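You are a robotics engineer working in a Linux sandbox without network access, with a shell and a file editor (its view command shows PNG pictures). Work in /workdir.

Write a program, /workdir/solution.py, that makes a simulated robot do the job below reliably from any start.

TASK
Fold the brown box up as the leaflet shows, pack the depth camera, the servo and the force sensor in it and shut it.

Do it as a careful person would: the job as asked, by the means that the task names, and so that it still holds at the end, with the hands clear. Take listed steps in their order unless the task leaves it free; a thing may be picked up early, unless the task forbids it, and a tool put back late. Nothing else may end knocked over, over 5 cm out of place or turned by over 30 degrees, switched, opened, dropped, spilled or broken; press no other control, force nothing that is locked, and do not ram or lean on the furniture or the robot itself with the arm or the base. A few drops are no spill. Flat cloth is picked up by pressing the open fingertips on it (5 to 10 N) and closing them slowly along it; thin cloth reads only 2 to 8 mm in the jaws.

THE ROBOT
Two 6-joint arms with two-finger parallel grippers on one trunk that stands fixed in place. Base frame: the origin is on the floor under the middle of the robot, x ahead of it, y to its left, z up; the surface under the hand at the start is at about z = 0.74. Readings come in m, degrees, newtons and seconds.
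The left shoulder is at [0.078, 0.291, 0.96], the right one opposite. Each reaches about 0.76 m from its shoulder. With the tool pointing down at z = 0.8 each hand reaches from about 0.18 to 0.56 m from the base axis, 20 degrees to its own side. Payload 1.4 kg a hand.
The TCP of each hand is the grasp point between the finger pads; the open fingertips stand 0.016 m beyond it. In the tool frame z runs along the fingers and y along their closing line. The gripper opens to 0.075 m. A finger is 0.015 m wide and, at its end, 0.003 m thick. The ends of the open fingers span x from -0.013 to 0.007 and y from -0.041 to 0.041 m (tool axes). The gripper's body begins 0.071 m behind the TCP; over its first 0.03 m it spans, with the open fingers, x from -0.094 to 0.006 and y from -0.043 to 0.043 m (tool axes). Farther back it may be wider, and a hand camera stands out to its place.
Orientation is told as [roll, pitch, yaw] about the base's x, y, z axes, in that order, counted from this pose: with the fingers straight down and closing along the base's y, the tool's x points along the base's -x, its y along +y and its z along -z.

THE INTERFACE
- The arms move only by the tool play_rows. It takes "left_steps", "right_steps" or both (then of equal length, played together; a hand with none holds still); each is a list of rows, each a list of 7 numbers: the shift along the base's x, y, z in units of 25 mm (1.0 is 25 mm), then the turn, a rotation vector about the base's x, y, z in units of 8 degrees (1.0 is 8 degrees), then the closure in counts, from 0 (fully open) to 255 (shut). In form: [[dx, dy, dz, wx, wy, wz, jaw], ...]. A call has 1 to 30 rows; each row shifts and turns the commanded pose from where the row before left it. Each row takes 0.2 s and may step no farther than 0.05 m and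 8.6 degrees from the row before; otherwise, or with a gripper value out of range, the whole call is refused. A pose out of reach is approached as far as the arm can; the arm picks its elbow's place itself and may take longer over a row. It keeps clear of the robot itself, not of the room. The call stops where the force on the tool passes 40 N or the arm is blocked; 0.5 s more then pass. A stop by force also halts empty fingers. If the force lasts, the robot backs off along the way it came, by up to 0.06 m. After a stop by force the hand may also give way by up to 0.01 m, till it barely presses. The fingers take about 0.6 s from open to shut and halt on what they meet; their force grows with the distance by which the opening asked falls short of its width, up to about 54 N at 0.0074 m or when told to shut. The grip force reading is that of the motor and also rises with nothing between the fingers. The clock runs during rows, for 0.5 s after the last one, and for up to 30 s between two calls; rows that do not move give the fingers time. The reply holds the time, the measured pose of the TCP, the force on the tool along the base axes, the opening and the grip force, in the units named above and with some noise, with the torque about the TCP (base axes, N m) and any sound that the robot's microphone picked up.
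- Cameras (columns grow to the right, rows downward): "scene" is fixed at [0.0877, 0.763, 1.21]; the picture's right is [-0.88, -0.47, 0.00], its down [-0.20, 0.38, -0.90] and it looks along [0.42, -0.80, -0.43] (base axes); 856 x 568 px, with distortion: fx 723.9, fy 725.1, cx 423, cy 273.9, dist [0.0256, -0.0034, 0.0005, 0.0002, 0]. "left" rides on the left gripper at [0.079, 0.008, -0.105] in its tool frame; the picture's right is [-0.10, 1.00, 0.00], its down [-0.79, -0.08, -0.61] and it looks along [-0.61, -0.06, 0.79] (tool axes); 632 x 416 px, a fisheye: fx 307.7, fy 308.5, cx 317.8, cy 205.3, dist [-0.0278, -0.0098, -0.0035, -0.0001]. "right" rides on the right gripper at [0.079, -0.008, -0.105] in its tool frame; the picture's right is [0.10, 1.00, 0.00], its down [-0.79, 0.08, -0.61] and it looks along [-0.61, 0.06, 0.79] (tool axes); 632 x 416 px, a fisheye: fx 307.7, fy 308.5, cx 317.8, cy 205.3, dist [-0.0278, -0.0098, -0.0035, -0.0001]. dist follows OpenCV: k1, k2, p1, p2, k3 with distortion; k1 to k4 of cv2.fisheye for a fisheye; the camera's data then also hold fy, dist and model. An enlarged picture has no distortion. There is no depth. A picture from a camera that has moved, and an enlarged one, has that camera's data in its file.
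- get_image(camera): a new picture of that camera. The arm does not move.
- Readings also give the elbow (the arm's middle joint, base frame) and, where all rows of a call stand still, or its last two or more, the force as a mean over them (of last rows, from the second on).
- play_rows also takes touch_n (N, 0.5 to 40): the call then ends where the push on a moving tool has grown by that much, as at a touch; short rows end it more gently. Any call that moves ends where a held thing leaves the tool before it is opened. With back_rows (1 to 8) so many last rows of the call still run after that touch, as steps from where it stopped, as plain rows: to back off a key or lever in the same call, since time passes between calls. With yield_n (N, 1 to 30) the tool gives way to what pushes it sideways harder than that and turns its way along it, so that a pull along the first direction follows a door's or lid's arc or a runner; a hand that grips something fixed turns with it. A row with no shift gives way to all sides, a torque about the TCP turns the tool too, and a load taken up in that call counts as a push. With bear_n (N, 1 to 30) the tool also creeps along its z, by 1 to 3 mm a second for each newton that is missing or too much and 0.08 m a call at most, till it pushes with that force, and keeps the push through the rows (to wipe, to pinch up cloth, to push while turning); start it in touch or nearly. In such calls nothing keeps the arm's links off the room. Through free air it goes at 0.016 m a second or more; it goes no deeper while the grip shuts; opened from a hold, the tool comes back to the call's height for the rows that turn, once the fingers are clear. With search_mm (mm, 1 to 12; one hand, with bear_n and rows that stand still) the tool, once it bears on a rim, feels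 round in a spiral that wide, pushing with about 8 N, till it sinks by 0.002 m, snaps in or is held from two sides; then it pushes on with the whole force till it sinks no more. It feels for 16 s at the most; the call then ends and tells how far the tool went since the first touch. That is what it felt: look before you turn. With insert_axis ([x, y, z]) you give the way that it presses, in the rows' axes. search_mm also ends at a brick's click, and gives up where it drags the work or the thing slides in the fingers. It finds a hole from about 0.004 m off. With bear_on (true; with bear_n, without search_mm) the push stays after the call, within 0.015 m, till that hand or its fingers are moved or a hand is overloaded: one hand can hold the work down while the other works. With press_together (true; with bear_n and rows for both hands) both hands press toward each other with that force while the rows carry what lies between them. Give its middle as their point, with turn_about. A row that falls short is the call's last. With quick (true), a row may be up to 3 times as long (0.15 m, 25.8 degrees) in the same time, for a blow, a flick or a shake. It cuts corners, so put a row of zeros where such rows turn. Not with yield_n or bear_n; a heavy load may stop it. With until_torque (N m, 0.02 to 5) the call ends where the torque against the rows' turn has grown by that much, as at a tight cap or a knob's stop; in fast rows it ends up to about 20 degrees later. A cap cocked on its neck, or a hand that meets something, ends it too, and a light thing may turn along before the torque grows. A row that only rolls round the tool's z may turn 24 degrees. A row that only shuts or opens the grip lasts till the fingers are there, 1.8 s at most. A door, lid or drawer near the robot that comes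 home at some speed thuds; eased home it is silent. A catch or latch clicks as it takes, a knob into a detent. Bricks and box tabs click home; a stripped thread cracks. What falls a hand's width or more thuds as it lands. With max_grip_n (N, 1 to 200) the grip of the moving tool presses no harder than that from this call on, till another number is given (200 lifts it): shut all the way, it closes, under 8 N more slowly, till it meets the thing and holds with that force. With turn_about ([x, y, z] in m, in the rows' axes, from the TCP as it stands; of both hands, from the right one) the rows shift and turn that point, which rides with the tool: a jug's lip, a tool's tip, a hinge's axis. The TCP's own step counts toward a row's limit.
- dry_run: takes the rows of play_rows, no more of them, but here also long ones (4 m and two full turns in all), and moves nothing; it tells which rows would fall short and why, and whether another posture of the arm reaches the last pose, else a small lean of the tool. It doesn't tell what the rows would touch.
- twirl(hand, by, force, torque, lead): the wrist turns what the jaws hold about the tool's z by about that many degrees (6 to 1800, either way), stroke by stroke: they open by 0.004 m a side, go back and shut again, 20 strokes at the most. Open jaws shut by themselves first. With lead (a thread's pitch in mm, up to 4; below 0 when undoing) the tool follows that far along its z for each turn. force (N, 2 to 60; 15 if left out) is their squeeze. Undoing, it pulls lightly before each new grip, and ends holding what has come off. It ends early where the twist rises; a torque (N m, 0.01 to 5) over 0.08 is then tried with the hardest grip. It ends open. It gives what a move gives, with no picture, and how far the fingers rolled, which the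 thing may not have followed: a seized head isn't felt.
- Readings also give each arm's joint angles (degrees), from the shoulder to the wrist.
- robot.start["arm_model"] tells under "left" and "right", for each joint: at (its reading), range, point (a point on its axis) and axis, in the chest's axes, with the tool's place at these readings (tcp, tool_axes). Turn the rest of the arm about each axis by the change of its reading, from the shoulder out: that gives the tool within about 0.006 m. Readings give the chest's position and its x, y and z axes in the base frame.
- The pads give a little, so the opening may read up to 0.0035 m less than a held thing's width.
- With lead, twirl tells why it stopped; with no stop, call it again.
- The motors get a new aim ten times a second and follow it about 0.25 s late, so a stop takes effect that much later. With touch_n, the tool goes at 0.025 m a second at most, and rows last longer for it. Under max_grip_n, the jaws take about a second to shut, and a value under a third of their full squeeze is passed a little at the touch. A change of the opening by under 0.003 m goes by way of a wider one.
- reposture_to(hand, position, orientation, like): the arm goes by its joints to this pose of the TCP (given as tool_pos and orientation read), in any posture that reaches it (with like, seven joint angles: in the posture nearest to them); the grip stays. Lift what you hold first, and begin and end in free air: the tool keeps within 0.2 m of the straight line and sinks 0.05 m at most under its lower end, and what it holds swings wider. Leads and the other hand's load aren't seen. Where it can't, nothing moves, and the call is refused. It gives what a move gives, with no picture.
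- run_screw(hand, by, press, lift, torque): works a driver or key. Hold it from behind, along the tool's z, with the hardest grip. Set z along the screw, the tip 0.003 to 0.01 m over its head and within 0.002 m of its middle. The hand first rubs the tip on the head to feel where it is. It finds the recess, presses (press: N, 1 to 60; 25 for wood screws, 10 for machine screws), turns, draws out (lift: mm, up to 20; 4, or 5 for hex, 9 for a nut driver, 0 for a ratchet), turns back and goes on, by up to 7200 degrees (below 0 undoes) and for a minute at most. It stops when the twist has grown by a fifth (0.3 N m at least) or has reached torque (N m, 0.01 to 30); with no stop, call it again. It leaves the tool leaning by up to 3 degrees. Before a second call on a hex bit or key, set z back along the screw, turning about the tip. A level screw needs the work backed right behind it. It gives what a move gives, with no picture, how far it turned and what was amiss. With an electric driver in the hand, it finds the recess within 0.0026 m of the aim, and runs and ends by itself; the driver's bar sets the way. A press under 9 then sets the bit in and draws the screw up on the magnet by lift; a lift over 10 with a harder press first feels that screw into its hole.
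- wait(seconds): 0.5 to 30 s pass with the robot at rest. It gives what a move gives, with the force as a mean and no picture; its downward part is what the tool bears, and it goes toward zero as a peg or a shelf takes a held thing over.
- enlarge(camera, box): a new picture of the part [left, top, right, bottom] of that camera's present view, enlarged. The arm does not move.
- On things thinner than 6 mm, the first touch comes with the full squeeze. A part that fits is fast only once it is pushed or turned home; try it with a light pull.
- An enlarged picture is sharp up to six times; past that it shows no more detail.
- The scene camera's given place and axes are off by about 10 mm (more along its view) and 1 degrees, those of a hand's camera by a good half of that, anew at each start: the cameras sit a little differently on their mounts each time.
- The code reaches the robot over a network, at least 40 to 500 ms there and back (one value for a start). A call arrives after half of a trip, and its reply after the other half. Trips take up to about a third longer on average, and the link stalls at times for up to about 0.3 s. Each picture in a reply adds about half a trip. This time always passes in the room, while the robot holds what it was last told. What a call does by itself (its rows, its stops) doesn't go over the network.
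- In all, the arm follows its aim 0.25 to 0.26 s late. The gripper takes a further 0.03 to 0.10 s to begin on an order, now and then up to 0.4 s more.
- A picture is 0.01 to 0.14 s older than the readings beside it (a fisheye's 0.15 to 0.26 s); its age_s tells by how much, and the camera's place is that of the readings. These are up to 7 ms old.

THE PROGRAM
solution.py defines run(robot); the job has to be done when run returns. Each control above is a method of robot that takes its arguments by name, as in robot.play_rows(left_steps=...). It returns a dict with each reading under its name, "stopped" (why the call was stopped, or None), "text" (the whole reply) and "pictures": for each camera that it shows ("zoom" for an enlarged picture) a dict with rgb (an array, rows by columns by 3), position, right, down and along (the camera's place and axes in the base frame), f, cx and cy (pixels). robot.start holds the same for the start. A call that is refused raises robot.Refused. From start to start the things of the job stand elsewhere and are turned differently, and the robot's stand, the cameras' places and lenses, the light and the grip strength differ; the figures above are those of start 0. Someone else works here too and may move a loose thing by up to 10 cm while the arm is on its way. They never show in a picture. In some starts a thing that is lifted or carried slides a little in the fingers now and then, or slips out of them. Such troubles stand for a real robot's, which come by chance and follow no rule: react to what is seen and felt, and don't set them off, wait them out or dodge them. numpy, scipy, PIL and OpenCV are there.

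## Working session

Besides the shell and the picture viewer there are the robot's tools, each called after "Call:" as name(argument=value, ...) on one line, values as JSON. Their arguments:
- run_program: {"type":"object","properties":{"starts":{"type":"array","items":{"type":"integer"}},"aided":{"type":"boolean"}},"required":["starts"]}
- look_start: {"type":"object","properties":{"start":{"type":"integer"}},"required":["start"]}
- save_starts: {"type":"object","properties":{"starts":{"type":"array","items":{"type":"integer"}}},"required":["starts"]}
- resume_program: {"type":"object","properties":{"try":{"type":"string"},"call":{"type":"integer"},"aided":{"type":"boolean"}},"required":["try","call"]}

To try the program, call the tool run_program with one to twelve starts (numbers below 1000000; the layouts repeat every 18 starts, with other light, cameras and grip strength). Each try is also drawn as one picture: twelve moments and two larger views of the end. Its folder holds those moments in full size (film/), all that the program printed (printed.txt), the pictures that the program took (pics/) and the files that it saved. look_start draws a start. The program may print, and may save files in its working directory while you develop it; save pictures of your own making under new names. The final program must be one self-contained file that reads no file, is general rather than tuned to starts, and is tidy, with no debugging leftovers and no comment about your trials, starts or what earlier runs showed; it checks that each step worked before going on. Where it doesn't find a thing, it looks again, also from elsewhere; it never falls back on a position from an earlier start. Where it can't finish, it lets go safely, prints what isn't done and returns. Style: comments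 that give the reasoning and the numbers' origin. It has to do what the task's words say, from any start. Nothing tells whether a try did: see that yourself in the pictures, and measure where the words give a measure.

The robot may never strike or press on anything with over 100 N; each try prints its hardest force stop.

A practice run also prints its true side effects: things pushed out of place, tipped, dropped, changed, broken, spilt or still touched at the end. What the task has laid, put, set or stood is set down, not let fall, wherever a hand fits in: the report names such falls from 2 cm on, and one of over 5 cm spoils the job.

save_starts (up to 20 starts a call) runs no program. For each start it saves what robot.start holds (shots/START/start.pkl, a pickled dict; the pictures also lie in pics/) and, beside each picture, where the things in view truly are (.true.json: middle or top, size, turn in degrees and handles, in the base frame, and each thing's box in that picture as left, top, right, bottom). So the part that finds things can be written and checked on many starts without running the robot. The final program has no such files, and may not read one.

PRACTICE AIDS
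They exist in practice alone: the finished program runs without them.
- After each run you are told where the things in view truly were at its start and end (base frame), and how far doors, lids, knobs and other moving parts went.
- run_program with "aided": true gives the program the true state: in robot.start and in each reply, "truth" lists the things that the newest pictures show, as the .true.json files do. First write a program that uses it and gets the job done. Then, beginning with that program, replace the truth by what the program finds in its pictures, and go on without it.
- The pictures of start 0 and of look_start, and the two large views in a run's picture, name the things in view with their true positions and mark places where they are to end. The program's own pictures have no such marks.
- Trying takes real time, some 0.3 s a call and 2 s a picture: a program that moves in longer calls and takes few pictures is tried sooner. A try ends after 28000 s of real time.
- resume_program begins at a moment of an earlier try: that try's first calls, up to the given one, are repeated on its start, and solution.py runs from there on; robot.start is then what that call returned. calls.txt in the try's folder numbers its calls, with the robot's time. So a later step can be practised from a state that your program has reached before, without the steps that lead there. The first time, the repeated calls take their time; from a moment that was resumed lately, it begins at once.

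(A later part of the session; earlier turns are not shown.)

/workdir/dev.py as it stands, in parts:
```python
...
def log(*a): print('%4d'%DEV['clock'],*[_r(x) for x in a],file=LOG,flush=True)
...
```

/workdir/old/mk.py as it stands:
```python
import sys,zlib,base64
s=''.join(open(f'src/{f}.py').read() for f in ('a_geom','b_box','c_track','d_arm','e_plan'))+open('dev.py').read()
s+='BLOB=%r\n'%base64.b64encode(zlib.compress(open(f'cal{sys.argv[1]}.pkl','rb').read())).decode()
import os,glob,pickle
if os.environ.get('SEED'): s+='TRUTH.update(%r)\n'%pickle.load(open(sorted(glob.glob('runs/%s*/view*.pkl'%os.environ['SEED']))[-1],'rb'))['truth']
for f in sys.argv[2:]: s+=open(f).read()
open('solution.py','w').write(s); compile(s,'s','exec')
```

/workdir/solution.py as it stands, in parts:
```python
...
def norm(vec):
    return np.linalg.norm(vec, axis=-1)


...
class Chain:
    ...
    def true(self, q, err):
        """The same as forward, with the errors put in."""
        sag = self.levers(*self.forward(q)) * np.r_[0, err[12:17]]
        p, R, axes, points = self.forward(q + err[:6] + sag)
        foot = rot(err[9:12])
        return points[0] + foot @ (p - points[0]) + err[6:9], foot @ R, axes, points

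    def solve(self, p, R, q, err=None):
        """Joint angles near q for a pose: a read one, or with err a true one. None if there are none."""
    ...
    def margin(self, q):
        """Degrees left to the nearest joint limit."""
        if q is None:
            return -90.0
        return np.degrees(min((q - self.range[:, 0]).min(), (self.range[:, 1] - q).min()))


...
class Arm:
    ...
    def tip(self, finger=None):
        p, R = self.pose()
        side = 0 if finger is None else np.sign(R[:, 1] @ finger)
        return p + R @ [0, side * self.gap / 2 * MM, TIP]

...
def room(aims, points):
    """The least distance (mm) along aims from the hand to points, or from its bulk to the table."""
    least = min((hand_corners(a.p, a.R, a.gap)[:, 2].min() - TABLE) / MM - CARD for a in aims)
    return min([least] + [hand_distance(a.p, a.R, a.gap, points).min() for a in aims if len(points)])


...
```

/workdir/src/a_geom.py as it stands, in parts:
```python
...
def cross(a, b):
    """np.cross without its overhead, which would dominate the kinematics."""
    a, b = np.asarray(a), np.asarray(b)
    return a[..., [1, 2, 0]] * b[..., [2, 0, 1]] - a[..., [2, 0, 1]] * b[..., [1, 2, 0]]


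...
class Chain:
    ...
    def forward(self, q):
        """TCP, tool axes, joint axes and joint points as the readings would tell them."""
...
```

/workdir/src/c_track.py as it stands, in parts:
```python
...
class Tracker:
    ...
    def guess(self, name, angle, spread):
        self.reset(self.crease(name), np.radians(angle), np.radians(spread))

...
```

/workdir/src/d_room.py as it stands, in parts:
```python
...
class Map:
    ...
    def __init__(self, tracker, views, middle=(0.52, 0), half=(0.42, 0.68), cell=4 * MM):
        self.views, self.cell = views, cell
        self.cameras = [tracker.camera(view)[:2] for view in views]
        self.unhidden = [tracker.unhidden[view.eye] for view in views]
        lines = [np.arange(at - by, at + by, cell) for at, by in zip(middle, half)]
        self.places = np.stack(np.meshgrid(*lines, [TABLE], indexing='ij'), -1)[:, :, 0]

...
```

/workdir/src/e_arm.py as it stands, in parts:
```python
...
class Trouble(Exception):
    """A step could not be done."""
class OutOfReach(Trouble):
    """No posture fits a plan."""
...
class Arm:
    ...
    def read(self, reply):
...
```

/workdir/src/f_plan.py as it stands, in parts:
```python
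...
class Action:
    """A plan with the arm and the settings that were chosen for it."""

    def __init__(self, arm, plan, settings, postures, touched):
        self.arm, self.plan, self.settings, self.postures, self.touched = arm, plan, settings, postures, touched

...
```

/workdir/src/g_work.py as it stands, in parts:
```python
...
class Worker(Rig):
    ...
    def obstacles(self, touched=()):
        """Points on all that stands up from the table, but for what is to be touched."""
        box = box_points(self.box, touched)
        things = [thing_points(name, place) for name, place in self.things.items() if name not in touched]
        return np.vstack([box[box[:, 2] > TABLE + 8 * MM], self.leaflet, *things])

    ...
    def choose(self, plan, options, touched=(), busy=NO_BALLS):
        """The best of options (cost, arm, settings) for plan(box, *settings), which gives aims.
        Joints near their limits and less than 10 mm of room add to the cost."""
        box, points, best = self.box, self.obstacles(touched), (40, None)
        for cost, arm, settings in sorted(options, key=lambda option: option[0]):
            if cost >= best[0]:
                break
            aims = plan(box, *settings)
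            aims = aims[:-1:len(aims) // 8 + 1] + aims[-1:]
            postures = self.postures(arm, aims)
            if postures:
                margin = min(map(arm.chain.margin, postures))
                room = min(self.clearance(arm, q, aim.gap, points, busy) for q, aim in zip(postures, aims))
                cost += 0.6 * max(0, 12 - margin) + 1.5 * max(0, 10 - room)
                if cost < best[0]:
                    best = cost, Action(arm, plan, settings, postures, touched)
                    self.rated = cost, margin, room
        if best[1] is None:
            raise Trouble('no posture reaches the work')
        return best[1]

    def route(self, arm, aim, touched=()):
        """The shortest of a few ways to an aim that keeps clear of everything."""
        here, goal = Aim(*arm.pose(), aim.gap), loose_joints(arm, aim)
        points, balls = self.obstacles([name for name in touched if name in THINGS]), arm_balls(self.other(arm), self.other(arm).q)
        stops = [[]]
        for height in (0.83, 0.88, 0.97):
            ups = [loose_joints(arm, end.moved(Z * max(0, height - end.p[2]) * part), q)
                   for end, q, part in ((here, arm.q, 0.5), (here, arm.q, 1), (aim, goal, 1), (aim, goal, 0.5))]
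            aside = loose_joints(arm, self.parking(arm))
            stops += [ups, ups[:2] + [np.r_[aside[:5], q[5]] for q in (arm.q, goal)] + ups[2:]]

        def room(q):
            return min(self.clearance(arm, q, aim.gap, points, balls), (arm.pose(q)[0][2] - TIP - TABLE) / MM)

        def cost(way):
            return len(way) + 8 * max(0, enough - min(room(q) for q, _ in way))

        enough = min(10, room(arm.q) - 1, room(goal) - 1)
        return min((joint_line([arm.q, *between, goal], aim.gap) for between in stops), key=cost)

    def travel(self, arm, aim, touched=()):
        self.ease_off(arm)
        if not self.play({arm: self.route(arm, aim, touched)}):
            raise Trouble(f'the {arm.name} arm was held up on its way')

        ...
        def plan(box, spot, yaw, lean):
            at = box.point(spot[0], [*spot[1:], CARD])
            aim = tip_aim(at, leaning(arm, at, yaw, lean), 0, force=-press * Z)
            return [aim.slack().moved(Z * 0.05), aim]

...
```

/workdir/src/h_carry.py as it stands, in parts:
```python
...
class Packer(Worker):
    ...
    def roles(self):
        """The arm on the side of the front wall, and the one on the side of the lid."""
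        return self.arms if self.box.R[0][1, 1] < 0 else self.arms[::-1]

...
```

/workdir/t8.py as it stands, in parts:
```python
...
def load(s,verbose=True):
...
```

```bash
cd /workdir && cat dev.py mk.py fake.py off.py lg
```

```text
# ======== development helpers (not part of the final program)
import pickle,zlib,base64,sys,time,traceback
LOG=open('log.txt','w'); TRUTH={}; DEV=dict(clock=0,n=0,job=None)
NAMES={'front wall':'front','wall top':'top','inner wall':'inner','back wall':'back','lid':'lid','lid flap':'flap'}
for _s,_n in ((1,'right'),(-1,'left')):
    for _a,_b in (('side','side'),('front ear','front ear'),('back ear','back ear'),('lid wing','wing')): NAMES[_n+' '+_a]=(_b,_s)
def _r(x):
    if isinstance(x,(float,np.floating)): return '%g'%round(float(x),1)
    if isinstance(x,(tuple,list,np.ndarray)): return '['+' '.join(_r(y) for y in x)+']'
    return getattr(x,'name',None) or ('f' if callable(x) else str(x))
def log(*a): print('%4d'%DEV['clock'],*[_r(x) for x in a],file=LOG,flush=True)
def tag(n): return n[:2] if isinstance(n,str) else ''.join(w[0] for w in n[0].split())+'+-'[n[1]<0]
def wrap(cls,name):
    def deco(f):
        old=getattr(cls,name); setattr(cls,name,lambda self,*a,**k:f(old,self,*a,**k))
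    return deco
def true_angles(): return ' '.join('%s=%.0f'%(tag(n),TRUTH[k]['now']) for k,n in NAMES.items() if k in TRUTH and abs(TRUTH[k]['now']-TRUTH[k].get('was',0))>1.5)
@wrap(Rig,'take')
def _(old,self,reply):
    for t in TRUTH.values(): t['old']=1; t['was']=t.get('now')
    for t in reply.get('truth',[]):
        k=t['name'].replace('brown box ',''); TRUTH[k]=dict(t,old=0,was=TRUTH.get(k,{}).get('now',0))
    if 'clock' not in reply: return reply
    DEV['clock']=reply['clock']
    extra=[l[:200] for l in reply.get('text','').split('\n') if l and not l.startswith(('left_','right_','clock','chest','stops so far','stopped in','left joints allow','right joints allow','picture'))]
    if reply.get('stopped') or (extra and not reply.get('pictures')): log('TEXT',reply.get('stopped'),extra)
    return old(self,reply)
@wrap(Rig,'play')
def _(old,self,ways,*a,**k):
    r=old(self,ways,*a,**k); f=sys._getframe(2)
    while f.f_code.co_name in('move','jaws','<lambda>','_'): f=f.f_back
    log('   .',f.f_code.co_name,*[x for m in ways for x in (m.name[0],self.box.local(m.tip()).round(),m.force.round(),'g',m.gap,round(m.grip))],true_angles()); return r
@wrap(Rig,'picture')
def _(old,self,arm):
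    reply=self.take(self.robot.get_image(camera=arm.name)); P=reply['pictures'][arm.name]; DEV['n']+=1; P['n']=DEV['n']; return P
@wrap(View,'__init__')
def _(old,self,*a): old(self,*a); self.args=a
@wrap(Tracker,'follow')
def _(old,self,view):
    x,cov=self.x.copy(),self.cov.copy(); ok=old(self,view); y,keep,found,outer=self.last; n=view.args[1]['n']; S=Shape(y[self.BOX])
    pickle.dump(dict(args=view.args,x=x,cov=cov,truth=TRUTH),open('view%03d.pkl'%n,'wb')); s=''
    for k,nm in NAMES.items():
        a=S.angle[PANELS[nm].index]; t=TRUTH.get(k); c=self.crease(nm); off=t and not t['old'] and abs(t['now']-a)>3
        if off or np.sqrt(cov[c,c])>.06 or abs(y[c]-x[c])>.04: s+=' %s=%.0f'%(tag(nm),a)+('/%.0f%s'%(t['now'],'?'*t['old']+'!'*bool(off)) if t else '')
    b=TRUTH.get('brown box'); e=np.r_[(y[self.PLACE][:2]-b['centre'][:2])*1e3,(np.degrees(y[self.PLACE][2])-b['yaw']+180)%360-180].round() if b else ''
    log('  look',n,'LR'[view.eye],'%d/%d%s'%(found[outer].sum(),outer.sum(),'' if ok else ' FAIL'),(y[self.PLACE]*[1e3,1e3,57.3]).round(),e,s); return ok
@wrap(Map,'find_thing')
def _(old,self,name):
    p=old(self,name); t=TRUTH.get(name)
    if len(self.views)==1: pickle.dump(dict(args=self.views[0].args,x=DEV['job'].tracker.x,cov=DEV['job'].tracker.cov,truth=TRUTH),open('view%03d.pkl'%self.views[0].args[1]['n'],'wb'))
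    log('  thing',DEV['n'],name,'%.2f'%self.score,None if p is None else (p*[1e3,1e3,57.3]).round(),'' if p is None or not t else np.r_[(p[:2]-t['centre'][:2])*1e3,(np.degrees(p[2])-t['yaw']+90)%180-90].round()); return p
@wrap(Worker,'choose')
def _(old,self,plan,*a,**k):
    t=time.process_time(); r=old(self,plan,*a,**k); log('  use',plan.__qualname__.split('.')[1],r.arm,r.settings,self.rated,'%.0fs'%(time.process_time()-t)); return r
for _n in 'survey drag set_aside pack bite push_ear square_side raise_front roll_over latch raise_back shut recover'.split():
    @wrap(Job,_n)
    def _(old,self,*a,**k):
        log(old.__name__.upper(),*a)
        try: return old(self,*a,**k)
        except Exception as e: log('TROUBLE',old.__name__,repr(e),[f.name for f in traceback.extract_tb(e.__traceback__) if f.name not in('_','<lambda>')][1:]); raise
KEEP='casts leaflet edge things place folding clicks'.split()
def run(robot):
    if STATE:
        D=pickle.loads(zlib.decompress(base64.b64decode(STATE))); job=Job(robot,D['start']); T=job.tracker
        T.x,T.cov,T.unhidden=D['x'],D['cov'],{e:np.float32(m) for e,m in D['unhidden'].items()}; job.__dict__.update(D['job']); TRUTH.update(D['truth'])
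        job.wait(.5)
        for a,d in zip(job.arms,D['arms']): a.told_gap,a.pressing=d; a.resync()
        start=D['start']
    else:
        job=Job(robot,robot.start); start=dict(robot.start,pictures={k:{a:b for a,b in P.items() if a!='rgb'} for k,P in robot.start['pictures'].items()})
    DEV['job']=job; names='lay_out sides ears front_wall inner_wall wings back_wall contents lid end'.split()
    try:
        for n in names[names.index(FIRST):]:
            T=job.tracker; log('STAGE',n,float(DEV['clock']))
            pickle.dump(dict(start=start,x=T.x,cov=T.cov,unhidden={e:np.uint8(m) for e,m in T.unhidden.items()},job={k:getattr(job,k) for k in KEEP if hasattr(job,k)},truth=TRUTH,arms=[(a.told_gap,a.pressing) for a in job.arms],clock=DEV['clock']),open(f'state_{n}.pkl','wb'))
            if n==LAST: break
            getattr(job,n)()
            if n=='lay_out': log('PLACE',job.place*[1e3,1e3,57.3],'edge',job.edge[0]*100,job.edge[1]*1e3)
        if LAST=='end': job.let_go(); job.park(*job.arms); log('DONE')
    except Exception as e: log('EXC',getattr(job,'undone',''),repr(e),['%s:%d'%(f.name,f.lineno) for f in traceback.extract_tb(e.__traceback__) if f.name not in('_','<lambda>')][-4:])
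# mk.py final | mk.py [LAST] | mk.py LAST RUN_startN FIRST   (dev build; stops before stage LAST; resumes from saved state)
import sys,zlib,base64,glob,pickle,os
s=''.join(open(f).read() for f in sorted(glob.glob('src/*.py'))); a=sys.argv[1:]
if a[:1]!=['final']:
    st=None
    if len(a)>1:
        raw=open(f'runs/{a[1]}/state_{a[2]}.pkl','rb').read(); st=base64.b64encode(zlib.compress(raw)).decode(); c=pickle.loads(raw)['clock']
        print('resume call',[l.split()[0] for l in open(f'runs/{a[1]}/calls.txt') if l[0].isdigit() and float(l.split()[1])<=c+.12][-1])
    s+=open('dev.py').read()+'STATE,FIRST,LAST=%r,%r,%r\n'%(st,a[2] if st else 'lay_out',a[0] if a else 'end')
    if os.environ.get('X'): s+=open(os.environ['X']).read()
open('solution.py','w').write(s); compile(s,'s','exec')
# kinematic dry test of solution.py: no physics, only catches crashes / unreachable poses.  fake.py START [run dir with viewNNN.pkl for truth]
import sys,pickle,json,glob,runpy,os,numpy as np
from scipy.spatial.transform import Rotation as Rot
s=sys.argv[1]; st=pickle.load(open(f'shots/{s}/start.pkl','rb')); T=[]
for f in glob.glob(f'shots/{s}/pics/*.true.json'): t=json.load(open(f)); T+=t if isinstance(t,list) else t['things']
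if len(sys.argv)>2: T=list(pickle.load(open(sys.argv[2] if sys.argv[2].endswith('pkl') else sorted(glob.glob(f'runs/{sys.argv[2]}*/view*.pkl'))[-1],'rb'))['truth'].values())
if len(sys.argv)>3:
    b=[t for t in T if t["name"]=="brown box"][0]; b["centre"][:2]=map(float,sys.argv[3:5]); b["yaw"]=float(sys.argv[5])
os.makedirs('/tmp/fk',exist_ok=True); os.chdir('/tmp/fk'); M=runpy.run_path('/workdir/solution.py')
class R:
    Refused=ValueError
    def __init__(s): s.start=dict(st,truth=T); s.r=dict(s.start,text=''); del s.r['pictures']; s.K={n:M['Chain'](st['arm_model'][n],st['chest position']) for n in('left','right')}
    def wait(s,seconds): s.r['clock']+=seconds+.3; return s.r
    def get_image(s,camera): return dict(pictures=st['pictures'],truth=T,text='',stopped=None)
    def dry_run(s,**k): return dict(text='')
    def enlarge(s,**k): pass
    def play_rows(s,**k):
        for n in s.K:
            for r in k.get(n+'_steps',[]):
                r=np.array(r); assert np.linalg.norm(r[:3])<=2 and np.linalg.norm(r[3:6])<=1.075 and 0<=r[6]<=255,r
                p=s.r[n+'_tool_pos']+r[:3]*.025; O=Rot.from_rotvec(r[3:6]*8,degrees=True)*Rot.from_euler('xyz',s.r[n+'_orientation'],degrees=True)
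                q=s.K[n].solve(p,O.as_matrix()@M['DOWN'],np.radians(s.r[n+'_joint angles'])[[0,1,3,4,5,6]])
                if s.K[n].margin(q)<0: print('LIMIT',n,None if q is None else np.degrees(q).round())
                s.r.update({n+'_tool_pos':p,n+'_orientation':O.as_euler('xyz',degrees=True),n+'_finger_gap':.075*(1-r[6]/255)})
                if q is not None: s.r[n+'_joint angles']=np.insert(np.degrees(q),2,0)
        s.r['clock']+=.8+.2*len(k.get('left_steps') or k['right_steps']); return s.r
r=R(); M['run'](r); print('ok',r.r['clock'])
# offline helpers
import pickle,sys,time,glob,json
for f in sorted(glob.glob('/workdir/src/*.py')): exec(compile(open(f).read(),f,'exec'))
np.set_printoptions(precision=2,suppress=True,linewidth=200)
NAMES={'front wall':'front','wall top':'top','inner wall':'inner','back wall':'back','lid':'lid','lid flap':'flap'}
for _s,_n in ((1,'right'),(-1,'left')):
    for _a,_b in (('side','side'),('front ear','front ear'),('back ear','back ear'),('lid wing','wing')): NAMES[_n+' '+_a]=(_b,_s)
def true_state(T):
    b=T['brown box']; x=np.zeros(5+len(PANELS)); x[:2]=b['centre'][:2]; x[5]=np.radians(b['yaw'])
    for k,n in NAMES.items():
        if k in T: x[5+PANELS[n].index]=np.radians(T[k]['now'])
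    return x
def draw(T,v,x,found=None,keep0=None,text=''):
    im=np.uint8(np.clip(v.rgb[...,::-1]*(1-.3*(1-v.free[...,None])*[0,1,1]),0,255)).copy(); keep,at=T.expect(v,x)[:2]
    ok=set(keep0[found]) if found is not None else set()
    for k,p in zip(keep,at): cv2.circle(im,tuple(np.int32(p*4)),4,(0,255,0) if k in ok else (255,0,255),-1,shift=2)
    cv2.putText(im,text,(4,18),0,.6,(0,255,255),2); return im
def sheet(ims,cols=3,f='v/a.jpg',w=None):
    ims=[cv2.resize(i,(w,w*i.shape[0]//i.shape[1]),interpolation=cv2.INTER_AREA) if w else i for i in ims]
    while len(ims)%cols: ims.append(ims[0]*0)
    cv2.imwrite(f,np.vstack([np.hstack(ims[i:i+cols]) for i in range(0,len(ims),cols)]))
#!/bin/bash
# lg RUN [lines] [width]
for f in /workdir/runs/$1*/log.txt; do echo "== $f" | sed 's/.*runs.//'; grep -v '^DRY' $f | cut -c1-${3:-170} | head -${2:-45}; done
```

```bash
cd /workdir && python3 - <<'E'
import re
p='src/g_work.py'; s=open(p).read()
s=s.replace("raise Trouble('no posture reaches the work')","raise OutOfReach('no posture reaches the work')")
s=s.replace("Action(arm, plan, settings, postures, touched)","Action(arm, plan, settings, postures)")
s=s.replace("def route(self, arm, aim, touched=()):","def route(self, arm, aim):")
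s=s.replace("self.obstacles([name for name in touched if name in THINGS])","self.obstacles()")
s=s.replace("def travel(self, arm, aim, touched=()):","def travel(self, arm, aim):").replace("self.route(arm, aim, touched)","self.route(arm, aim)")
open(p,'w').write(s)
p='src/f_plan.py'; s=open(p).read()
s=s.replace("settings, postures, touched):","settings, postures):").replace("self.postures, self.touched = arm, plan, settings, postures, touched","self.postures = arm, plan, settings, postures")
open(p,'w').write(s)
E
cat > lg <<'E'
#!/bin/bash
# lg RUN [lines] [width]   (V=1 shows play lines; FROM=clock)
for f in /workdir/runs/$1*/log.txt; do echo "== $f" | sed 's/.*runs.//'; awk -v a=${FROM:-0} -v b=${TO:-99999} '$1>=a && $1<=b' $f | if [ -n "$V" ]; then cat; else grep -v '   \.'; fi | cut -c1-${3:-170} | head -${2:-45}; done
E
python3 mk.py ears
```

```text
(no output)
```

Call:
run_program(starts=[6,3], aided=true)

```text
start 6: the program ran to its end; ended at 23 s after 16 calls; force stops 0; side effects: none; picture: runs/050_start6/film.png
truly, at the start (base frame, m): brown box middle [0.382, -0.057, 0.741], turned -156.0 degrees; depth camera middle [0.273, -0.378, 0.75], turned -25.0 degrees; brown box inside top [0.382, -0.059, 0.743], turned -156.0 degrees; servo middle [0.338, 0.31, 0.75], turned -15.0 degrees; force sensor middle [0.208, 0.145, 0.749], turned -21.0 degrees; brown box right back ear middle [0.316, -0.188, 0.741], turned to 0.0 degrees (shut 90.0, open 0.0); brown box right lid wing middle [0.362, -0.265, 0.741], turned to 0.0 degrees (shut 90.0, open 0.0); brown box back wall middle [0.42, -0.141, 0.741], turned to -0.0 degrees (shut 90.0, open 0.0); brown box right side middle [0.278, -0.105, 0.741], turned to 0.0 degrees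 (shut 90.0, open 0.0); brown box lid middle [0.455, -0.22, 0.741], turned to -0.0 degrees (shut 90.0, open 0.0); brown box inner wall middle [0.323, 0.073, 0.741], turned to 0.0 degrees (shut 90.0, open 0.0); brown box lid flap middle [0.489, -0.295, 0.741], turned to 0.0 degrees (shut 90.0, open 0.0); brown box wall top middle [0.333, 0.05, 0.741], turned to -0.0 degrees (shut 90.0, open 0.0); brown box front wall middle [0.344, 0.026, 0.741], turned to -0.0 degrees (shut 90.0, open 0.0); brown box right front ear middle [0.239, -0.019, 0.741], turned to -0.0 degrees (shut 90.0, open 0.0); brown box left back ear middle [0.523, -0.094, 0.741], turned to 0.0 degrees (shut 90.0, open 0.0)
truly, at the end (base frame, m): brown box middle [0.382, -0.057, 0.741], turned -156.0 degrees; depth camera middle [0.273, -0.378, 0.75], turned -25.0 degrees; brown box inside top [0.382, -0.059, 0.743], turned -156.0 degrees; servo middle [0.338, 0.31, 0.75], turned -15.0 degrees; force sensor middle [0.208, 0.145, 0.749], turned -21.0 degrees; brown box back wall middle [0.42, -0.141, 0.741], turned to -0.0 degrees (shut 90.0, open 0.0); brown box left front ear middle [0.447, 0.075, 0.741], turned to -0.0 degrees (shut 90.0, open 0.0); brown box left side middle [0.486, -0.01, 0.741], turned to 0.0 degrees (shut 90.0, open 0.0); brown box left back ear middle [0.523, -0.094, 0.741], turned to 0.0 degrees (shut 90.0, open 0.0); brown box right side middle [0.278, -0.105, 0.741], turned to 0.0 degrees (shut 90.0, open 0.0); brown box front wall middle [0.344, 0.026, 0.741], turned to -0.0 degrees (shut 90.0, open 0.0); brown box right back ear middle [0.316, -0.188, 0.741], turned to 0.0 degrees (shut 90.0, open 0.0); brown box inner wall middle [0.323, 0.073, 0.741], turned to 0.0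 degrees (shut 90.0, open 0.0); brown box lid middle [0.455, -0.22, 0.741], turned to -0.0 degrees (shut 90.0, open 0.0); brown box wall top middle [0.333, 0.05, 0.741], turned to -0.0 degrees (shut 90.0, open 0.0); brown box left lid wing middle [0.551, -0.18, 0.741], turned to 0.0 degrees (shut 90.0, open 0.0)
truly, parts that move: brown box right back ear turns from 90 (shut) to 0 (open) degrees: 0 at the start, 0 to 0 on the way, 0 at the end; brown box right lid wing turns from 90 (shut) to 0 (open) degrees: 0 at the start, 0 to 0 on the way, 0 at the end; brown box back wall turns from 90 (shut) to 0 (open) degrees: -0 at the start, -0 to -0 on the way, -0 at the end; brown box right side turns from 90 (shut) to 0 (open) degrees: 0 at the start, 0 to 0 on the way, 0 at the end; brown box lid turns from 90 (shut) to 0 (open) degrees: -0 at the start, -0 to -0 on the way, -0 at the end; brown box inner wall turns from 90 (shut) to 0 (open) degrees: 0 at the start, 0 to 0 on the way, 0 at the end; brown box lid flap turns from 90 (shut) to 0 (open) degrees: 0 at the start, 0 to 0 on the way, 0 at the end; brown box wall top turns from 90 (shut) to 0 (open) degrees: -0 at the start, -0 to -0 on the way, -0 at the end

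start 3: the program ran to its end; ended at 22 s after 16 calls; force stops 0; side effects: none; picture: runs/050_start3/film.png
truly, at the start (base frame, m): brown box middle [0.336, 0.061, 0.741], turned -155.0 degrees; depth camera middle [0.436, -0.336, 0.75], turned 10.0 degrees; brown box inside top [0.337, 0.059, 0.743], turned -155.0 degrees; servo middle [0.368, 0.387, 0.75], turned -136.0 degrees; force sensor middle [0.251, 0.277, 0.749], turned -132.0 degrees; brown box left front ear middle [0.4, 0.194, 0.741], turned to -0.0 degrees (shut 90.0, open 0.0); brown box inner wall middle [0.276, 0.191, 0.741], turned to 0.0 degrees (shut 90.0, open 0.0); brown box right back ear middle [0.27, -0.07, 0.741], turned to 0.0 degrees (shut 90.0, open 0.0); brown box wall top middle [0.287, 0.168, 0.741], turned to -0.0 degrees (shut 90.0, open 0.0); brown box right lid wing middle [0.317, -0.147, 0.741], turned to 0.0 degrees (shut 90.0, open 0.0); brown box front wall middle [0.297, 0.144, 0.741], turned to -0.0 degrees (shut 90.0, open 0.0); brown box right side middle [0.232, 0.013, 0.741], turned to 0.0 degrees (shut 90.0, open 0.0); brown box back wall middle [0.374, -0.023, 0.741], turned to -0.0 degrees (shut 90.0, open 0.0); brown box lid middle [0.41, -0.101, 0.741], turned to -0.0 degrees (shut 90.0, open 0.0); brown box left side middle [0.44, 0.109, 0.741], turned to 0.0 degrees (shut 90.0, open 0.0); brown box right front ear middle [0.193, 0.099, 0.741], turned to -0.0 degrees (shut 90.0, open 0.0)
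truly, at the end (base frame, m): brown box middle [0.336, 0.061, 0.741], turned -155.0 degrees; depth camera middle [0.436, -0.336, 0.75], turned 10.0 degrees; brown box inside top [0.337, 0.059, 0.743], turned -155.0 degrees; servo middle [0.368, 0.387, 0.75], turned -136.0 degrees; force sensor middle [0.251, 0.277, 0.749], turned -132.0 degrees; brown box lid middle [0.41, -0.101, 0.741], turned to -0.0 degrees (shut 90.0, open 0.0); brown box left front ear middle [0.4, 0.194, 0.741], turned to -0.0 degrees (shut 90.0, open 0.0); brown box back wall middle [0.374, -0.023, 0.741], turned to -0.0 degrees (shut 90.0, open 0.0); brown box lid flap middle [0.445, -0.176, 0.741], turned to 0.0 degrees (shut 90.0, open 0.0); brown box right lid wing middle [0.317, -0.147, 0.741], turned to 0.0 degrees (shut 90.0, open 0.0); brown box left side middle [0.44, 0.109, 0.741], turned to 0.0 degrees (shut 90.0, open 0.0); brown box left lid wing middle [0.506, -0.06, 0.741], turned to 0.0 degrees (shut 90.0, open 0.0); brown box front wall middle [0.297, 0.144, 0.741], turned to -0.0 degrees (shut 90.0, open 0.0); brown box wall top middle [0.287, 0.168, 0.741], turned to -0.0 degrees (shut 90.0, open 0.0); brown box right back ear middle [0.27, -0.07, 0.741], turned to 0.0 degrees (shut 90.0, open 0.0); brown box inner wall middle [0.276, 0.191, 0.741], turned to 0.0 degrees (shut 90.0, open 0.0)
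truly, parts that move: brown box left front ear turns from 90 (shut) to 0 (open) degrees: -0 at the start, -0 to -0 on the way, -0 at the end; brown box inner wall turns from 90 (shut) to 0 (open) degrees: 0 at the start, 0 to 0 on the way, 0 at the end; brown box right back ear turns from 90 (shut) to 0 (open) degrees: 0 at the start, 0 to 0 on the way, 0 at the end; brown box wall top turns from 90 (shut) to 0 (open) degrees: -0 at the start, -0 to -0 on the way, -0 at the end; brown box right lid wing turns from 90 (shut) to 0 (open) degrees: 0 at the start, 0 to 0 on the way, 0 at the end; brown box front wall turns from 90 (shut) to 0 (open) degrees: -0 at the start, -0 to -0 on the way, -0 at the end; brown box right side turns from 90 (shut) to 0 (open) degrees: 0 at the start, 0 to 0 on the way, 0 at the end; brown box back wall turns from 90 (shut) to 0 (open) degrees: -0 at the start, -0 to -0 on the way, -0 at the end
```

```bash
cd /workdir; ./lg 050 70
```

```text
050_start3/log.txt
   0 STAGE lay_out 0
   0 SURVEY
  21 TROUBLE survey KeyError(0) [locate_box __init__]
  21 EXC find the blank KeyError(0) [step:1835 survey:1075 locate_box:1066 __init__:628]
050_start6/log.txt
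   0 STAGE lay_out 0
   0 SURVEY
  22 TROUBLE survey KeyError(0) [locate_box __init__]
  22 EXC find the blank KeyError(0) [step:1835 survey:1075 locate_box:1066 __init__:628]
```

```bash
cd /workdir && sed -i 's/self.unhidden = \[tracker.unhidden\[view.eye\] for view in views\]/self.unhidden = [tracker.unhidden.get(view.eye) for view in views]/' src/d_room.py
cat > fake.py <<'E'
# kinematic dry test of solution.py (dev build) with stubbed vision and ideal outcomes.  fake.py START...
import sys,pickle,json,glob,os,time,numpy as np
from scipy.spatial.transform import Rotation as Rot
def layout(s):
    T={}
    for f in glob.glob(f'/workdir/shots/{s}/pics/*.true.json'):
        t=json.load(open(f))
        for x in (t if isinstance(t,list) else t['things']): T[x['name']]=x
    return T
def one(s):
    st=pickle.load(open(f'/workdir/shots/{s}/start.pkl','rb')); T=layout(s)
    os.makedirs(f'/workdir/runs/fk_{s}',exist_ok=True); os.chdir(f'/workdir/runs/fk_{s}'); M={}; exec(compile(open('/workdir/solution.py').read(),'solution.py','exec'),M)
    W=dict(hold=None)
    class R:
        class Refused(Exception): pass
        def __init__(s): s.start=dict(st); s.r=dict(s.start,text='',stopped=None); del s.r['pictures']; s.K={n:M['Chain'](st['arm_model'][n],st['chest position']) for n in('left','right')}
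        def wait(s,seconds): s.r['clock']+=seconds+.3; return s.r
        def get_image(s,camera): return dict(pictures=st['pictures'],text='',stopped=None)
        def dry_run(s,**k): return dict(text='')
        def play_rows(s,**k):
            for n in s.K:
                for r in k.get(n+'_steps',[]):
                    r=np.array(r); assert np.linalg.norm(r[:3])<=2 and np.linalg.norm(r[3:6])<=1.075 and 0<=r[6]<=255,r
                    p=s.r[n+'_tool_pos']+r[:3]*.025; O=Rot.from_rotvec(r[3:6]*8,degrees=True)*Rot.from_euler('xyz',s.r[n+'_orientation'],degrees=True)
                    q=s.K[n].solve(p,O.as_matrix()@M['DOWN'],np.radians(s.r[n+'_joint angles'])[[0,1,3,4,5,6]])
                    if s.K[n].margin(q)<0: M['log']('LIMIT',n,None if q is None else np.degrees(q).round())
                    if M['off_trunk'](p,O.as_matrix()@M['DOWN'])<-15: M['log']('TRUNK',n,M['off_trunk'](p,O.as_matrix()@M['DOWN']))
                    s.r.update({n+'_tool_pos':p,n+'_orientation':O.as_euler('xyz',degrees=True),n+'_finger_gap':max(W.get(n,0),.075*(1-r[6]/255)),n+'_contact_force':[0,0,24]})
                    if q is not None: s.r[n+'_joint angles']=np.insert(np.degrees(q),2,0)
            s.r['clock']+=.8+.2*len(k.get('left_steps') or k['right_steps']); return s.r
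    J,Tr=M['Job'],M['Tracker']; pl=lambda t:np.r_[t['centre'][:2],np.radians(t['yaw'])]
    def survey(self):
        self.tracker.x[Tr.PLACE]=b=pl(T['brown box']); self.things={n:pl(T[n]) if n in T else np.array([.4,(-.35,.38,.28)[i],0]) for i,n in enumerate(M['THINGS'])}
        f=f'/workdir/shots/{s}/room.pkl'
        self.leaflet,self.edge=pickle.load(open(f,'rb'))[:2] if os.path.exists(f) else (np.zeros((0,3)),(np.array([1.,0]),b[0]-.2))
        if os.path.exists(f): self.things=pickle.load(open(f,'rb'))[2]
    J.survey=survey; J.view=lambda self,arm:None; Tr.follow=lambda self,v:True; J.look_round=lambda self:None
    def see_thing(self,view,name,near):
        if W.get('to') is not None and W['hold']: self.things[name]=W['to'](self.box)[[0,1,3]]; W.update(to=None,hold=None,left=0,right=0)
        else: W['hold']=name; W.update(left=M['THINGS'][name][0][1]*.002,right=M['THINGS'][name][0][1]*.002)
    J.see_thing=see_thing
    def after(name,f,pre=None):
        old=getattr(J,name)
        def new(self,*a,**k):
            if pre: pre(self,*a)
            r=old(self,*a,**k); f(self,r,*a); return r
        setattr(J,name,new)
    after('choose',lambda self,r,plan,*a:W.update(to=r.settings[2]) if 'carry' in plan.__qualname__ else None)
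    after('drag',lambda self,r:self.tracker.x.__setitem__(Tr.PLACE,self.place))
    after('push_ear',lambda self,r,n,to:self.tracker.guess(n,89,1))
    after('latch',lambda self,r:setattr(self,'clicks',2))
    after('raise_back',lambda self,r:W.update(left=0,right=0),lambda self:W.update({self.roles()[0].name:.008}))
    r=R(); t=time.time(); M['run'](r); L=open('log.txt').read().split('\n')
    print(s,'clock %d cpu %d'%(r.r['clock'],time.time()-t),'LIMIT',sum('LIMIT' in l for l in L),'TRUNK',sum('TRUNK' in l for l in L),'aside',sum('SET_AS' in l for l in L),*[l[:200] for l in L if 'TROUBLE' in l][:1],*[l[:200] for l in L if 'EXC' in l],flush=True)
for s in sys.argv[1:]: one(s)
E
python3 mk.py; python3 fake.py 6; ./lg fk_6 100
```

```text
fold a side up: the left arm cannot reach its place; looking again
fold a side up: the left arm cannot reach its place; looking again
fold a side up: the left arm cannot reach its place; looking again
fold a side up: the left arm cannot reach its place; looking again
fold a side up: the left arm cannot reach its place; looking again
fold a side up: the left arm cannot reach its place; looking again
fold a side up: the left arm cannot reach its place; looking again
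fold a side up: the left arm cannot reach its place; looking again
6 clock 218 cpu 4 LIMIT 0 TRUNK 0 aside 0   47 TROUBLE bite Trouble('the left arm cannot reach its place') [move way]  218 EXC fold a side up Trouble('it did not work') [run:1995 sides:1870 step:1840]
fk_6/log.txt
   0 STAGE lay_out 0
   0 DRAG
   0   use drag left [0 15] [0 65 46.1] 0s
   0   use drag right [0 15] [0 63.2 56.4] 0s
  21 PLACE [410 20 -180] edge [100 0] 182
  21 STAGE sides 21
  21 BITE [side 1] 156
  21   use bite left [-1 10] [2.5 19 34.7] 0s
  47 TROUBLE bite Trouble('the left arm cannot reach its place') [move way]
  47 RECOVER
  48 BITE [side 1] 156
  48   use bite left [-1 10] [2.5 19 34.7] 0s
  71 TROUBLE bite Trouble('the left arm cannot reach its place') [move way]
  71 RECOVER
  73 BITE [side 1] 156
  73   use bite left [-1 10] [2.5 19 34.7] 0s
  95 TROUBLE bite Trouble('the left arm cannot reach its place') [move way]
  95 RECOVER
  97 BITE [side 1] 156
  97   use bite left [-1 10] [2.5 19 34.7] 0s
 119 TROUBLE bite Trouble('the left arm cannot reach its place') [move way]
 119 RECOVER
 121 BITE [side 1] 156
 121   use bite left [-1 10] [2.5 19 34.7] 0s
 144 TROUBLE bite Trouble('the left arm cannot reach its place') [move way]
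 144 RECOVER
 145 BITE [side 1] 156
 145   use bite left [-1 10] [2.5 19 34.7] 0s
 168 TROUBLE bite Trouble('the left arm cannot reach its place') [move way]
 168 RECOVER
 170 BITE [side 1] 156
 170   use bite left [-1 10] [2.5 19 34.7] 0s
 192 TROUBLE bite Trouble('the left arm cannot reach its place') [move way]
 192 RECOVER
 194 BITE [side 1] 156
 194   use bite left [-1 10] [2.5 19 34.7] 0s
 216 TROUBLE bite Trouble('the left arm cannot reach its place') [move way]
 216 RECOVER
 218 EXC fold a side up Trouble('it did not work') [run:1995 sides:1870 step:1840]
```

```bash
cd /workdir && python3 - <<'E'
s=open('fake.py').read()
a=s.index("                    p=s.r[n+'_tool_pos']+r[:3]"); b=s.index("            s.r['clock']+=.8")
s=s[:a]+'''                    p,O,q=W.get('c'+n) or (s.r[n+'_tool_pos'],Rot.from_euler('xyz',s.r[n+'_orientation'],degrees=True),np.radians(s.r[n+'_joint angles'])[[0,1,3,4,5,6]])
                    p=p+r[:3]*.025; O=Rot.from_rotvec(r[3:6]*8,degrees=True)*O; A=O.as_matrix()@M['DOWN']; K=s.K[n]; q1=K.solve(p,A,q); gap=max(W.get(n,0),.075*(1-r[6]/255))
                    if K.margin(q1)<0: M['log']('LIMIT',n,None if q1 is None else np.degrees(q1).round())
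                    if M['off_trunk'](p,A)<-15: M['log']('TRUNK',n,M['off_trunk'](p,A))
                    q=q if q1 is None else q1; W['c'+n]=p,O,q; tip=min((p+A@[0,k*gap/2,.016] for k in(1,-1)),key=lambda t:t[2]); F=np.zeros(3)
                    if tip[2]<.742:
                        ax,pt=K.forward(q)[2:]; Jc=np.cross(ax,tip-pt).T; C=Jc/M['Arm'].STIFFNESS@Jc.T; F[2]=(.742-tip[2])/C[2,2]; q=q+Jc.T@F/M['Arm'].STIFFNESS; p,A=K.forward(q)[:2]
                    s.r.update({n+'_tool_pos':p,n+'_orientation':Rot.from_matrix(A@M['DOWN']).as_euler('xyz',degrees=True),n+'_finger_gap':gap,n+'_contact_force':F if tip[2]<.76 else np.array([0,0,24]),n+'_joint angles':np.insert(np.degrees(q),2,0)})
'''+s[b:]
s=s.replace("    W=dict(hold=None)","    W=dict(hold=None); M['print']=lambda *a:0")
open('fake.py','w').write(s)
E
python3 fake.py 6; ./lg fk_6 100
```

```text
fk_6/log.txtTraceback (most recent call last):
  File "solution.py", line 1992, in run
    T=job.tracker; log('STAGE',n,float(DEV['clock']))
                   ~~~^^^^^^^^^^^^^^^^^^^^^^^^^^^^^^^
  File "solution.py", line 1929, in log
    def log(*a): print('%4d'%DEV['clock'],*[_r(x) for x in a],file=LOG,flush=True)
                 ~~~~~^^^^^^^^^^^^^^^^^^^^^^^^^^^^^^^^^^^^^^^^^^^^^^^^^^^^^^^^^^^^
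TypeError: one.<locals>.<lambda>() got an unexpected keyword argument 'file'

During handling of the above exception, another exception occurred:

Traceback (most recent call last):
  File "/workdir/fake.py", line 57, in <module>
    for s in sys.argv[1:]: one(s)
                           ~~~^^^
  File "/workdir/fake.py", line 55, in one
    r=R(); t=time.time(); M['run'](r); L=open('log.txt').read().split('\n')
                          ~~~~~~~~^^^
  File "solution.py", line 1998, in run
    except Exception as e: log('EXC',getattr(job,'undone',''),repr(e),['%s:%d'%(f.name,f.lineno) for f in traceback.extract_tb(e.__traceback__) if f.name not in('_','<lambda>')][-4:])
                           ~~~^^^^^^^^^^^^^^^^^^^^^^^^^^^^^^^^^^^^^^^^^^^^^^^^^^^^^^^^^^^^^^^^^^^^^^^^^^^^^^^^^^^^^^^^^^^^^^^^^^^^^^^^^^^^^^^^^^^^^^^^^^^^^^^^^^^^^^^^^^^^^^^^^^^^^^^^^
  File "solution.py", line 1929, in log
    def log(*a): print('%4d'%DEV['clock'],*[_r(x) for x in a],file=LOG,flush=True)
                 ~~~~~^^^^^^^^^^^^^^^^^^^^^^^^^^^^^^^^^^^^^^^^^^^^^^^^^^^^^^^^^^^^
TypeError: one.<locals>.<lambda>() got an unexpected keyword argument 'file'
```

```bash
cd /workdir && sed -i "s/M\['print'\]=lambda \*a:0/M['print']=lambda *a,**k:k and print(*a,**k)/" fake.py; python3 fake.py 6; ./lg fk_6 100
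```

```text
6 clock 781 cpu 25 LIMIT 0 TRUNK 0 aside 0
fk_6/log.txt
   0 STAGE lay_out 0
   0 DRAG
   0   use drag left [0 15] [0 65 46.1] 0s
   0   use drag right [0 15] [0 63.2 56.4] 0s
  22 PLACE [410 20 -180] edge [100 0] 182
  22 STAGE sides 22
  22 BITE [side 1] 156
  22   use bite left [-1 10] [2.5 19 34.7] 0s
  49 BITE [side 1] 156
  49   use bite left [-1 10] [2.5 17 40.1] 0s
  69 BITE [side 1] 156
  69   use bite left [-1 10] [2.5 13.8 40.1] 0s
  90 BITE [side -1] 156
  90   use bite left [1 20] [5 24.9 38.5] 0s
 115 BITE [side -1] 156
 115   use bite left [1 10] [2.5 15.1 40.1] 0s
 137 BITE [side -1] 156
 137   use bite left [1 10] [2.5 18.4 40.1] 0s
 159 STAGE ears 159.2
 159 PUSH_EAR [back ear 1] 153
 159   use push_ear right [20 0] [0.5 12.4 41.3] 0s
 159   use hold_down left [[top 0 -116] 0 0] [0 35.6 12.9] 0s
 185 PUSH_EAR [back ear -1] 153
 185   use push_ear right [-20 0] [1.5 17.4 46.3] 0s
 190   use hold_down left [[top 0 -116] 45 15] [1.9 61.2 13.9] 0s
 217 PUSH_EAR [front ear 1] 153
 217   use push_ear left [20 0] [0.5 16.6 40.8] 0s
 223   use hold_down right [[lid 0 140] 0 0] [1 34.4 21.3] 0s
 250 PUSH_EAR [front ear -1] 153
 250   use push_ear left [-20 0] [1.5 21.1 45.8] 0s
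 255   use hold_down right [[lid 0 140] -45 0] [1.4 36.3 23.2] 0s
 282 STAGE front_wall 282.2
 282 BITE top 100
 282   use bite left [1 20] [6 47.3 9.3] 0s
 311 RAISE_FRONT
 311   use raise_front left [1 0] [0 37.6 30.3] 0s
 315   use hold_down right [[base 0 32] -90 15] [2.4 33.9 14.4] 0s
 345 STAGE inner_wall 345.3
 345 ROLL_OVER
 345   use roll_over left [1 0] [0 29.8 48.4] 0s
 348   use hold_down right [[base 0 32] -90 25] [9 33.9 6.3] 1s
 398 LATCH
 398   use latch left [1 0] [0 27.9 90.6] 0s
 415 STAGE wings 415.1
 415 BITE [wing 1] 161
 415   use bite right [1 0] [3 19.3 32.1] 0s
 445 BITE [wing 1] 161
 445   use bite right [-1 0] [1.2 10 32.1] 0s
 470 BITE [wing 1] 161
 470   use bite right [-1 0] [1.2 10 32.1] 0s
 490 BITE [wing -1] 161
 490   use bite right [1 0] [0 15.5 32.1] 0s
 514 BITE [wing -1] 161
 514   use bite right [1 0] [0 15.3 32.1] 0s
 535 BITE [wing -1] 161
 535   use bite right [1 0] [0 15.3 32.1] 0s
 555 BITE flap 110
 555   use bite right [-1 0] [0 29.7 15.6] 0s
 580 BITE flap 110
 580   use bite right [-1 0] [0 29 17.1] 0s
 600 STAGE back_wall 600.1
 600 RAISE_BACK
 603   use raise_back left [1 0] [3 28.6 64.6] 0s
 608   use raise_back right [-1 0] [3 16 40.9] 0s
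 643 STAGE contents 643.4
 643 PACK force sensor
 643   use carry left [30 -15 f] [8.2 3.7 9.4] 5s
 662 PACK servo
 662   use carry left [0 0 f] [3.8 14.8 7.5] 0s
 681 PACK depth camera
 681   use carry right [0 0 f] [13.2 21.9 1.2] 1s
 708 STAGE lid 708.8
 708 SHUT
 708   use shut right [-1 0] [0 30.8 21.9] 0s
 708   use shut left [1 0] [3 46.2 39.3] 0s
 771 STAGE end 771.6
 781 DONE
```

```bash
cd /workdir && python3 mk.py
```

```text
(no output)
```

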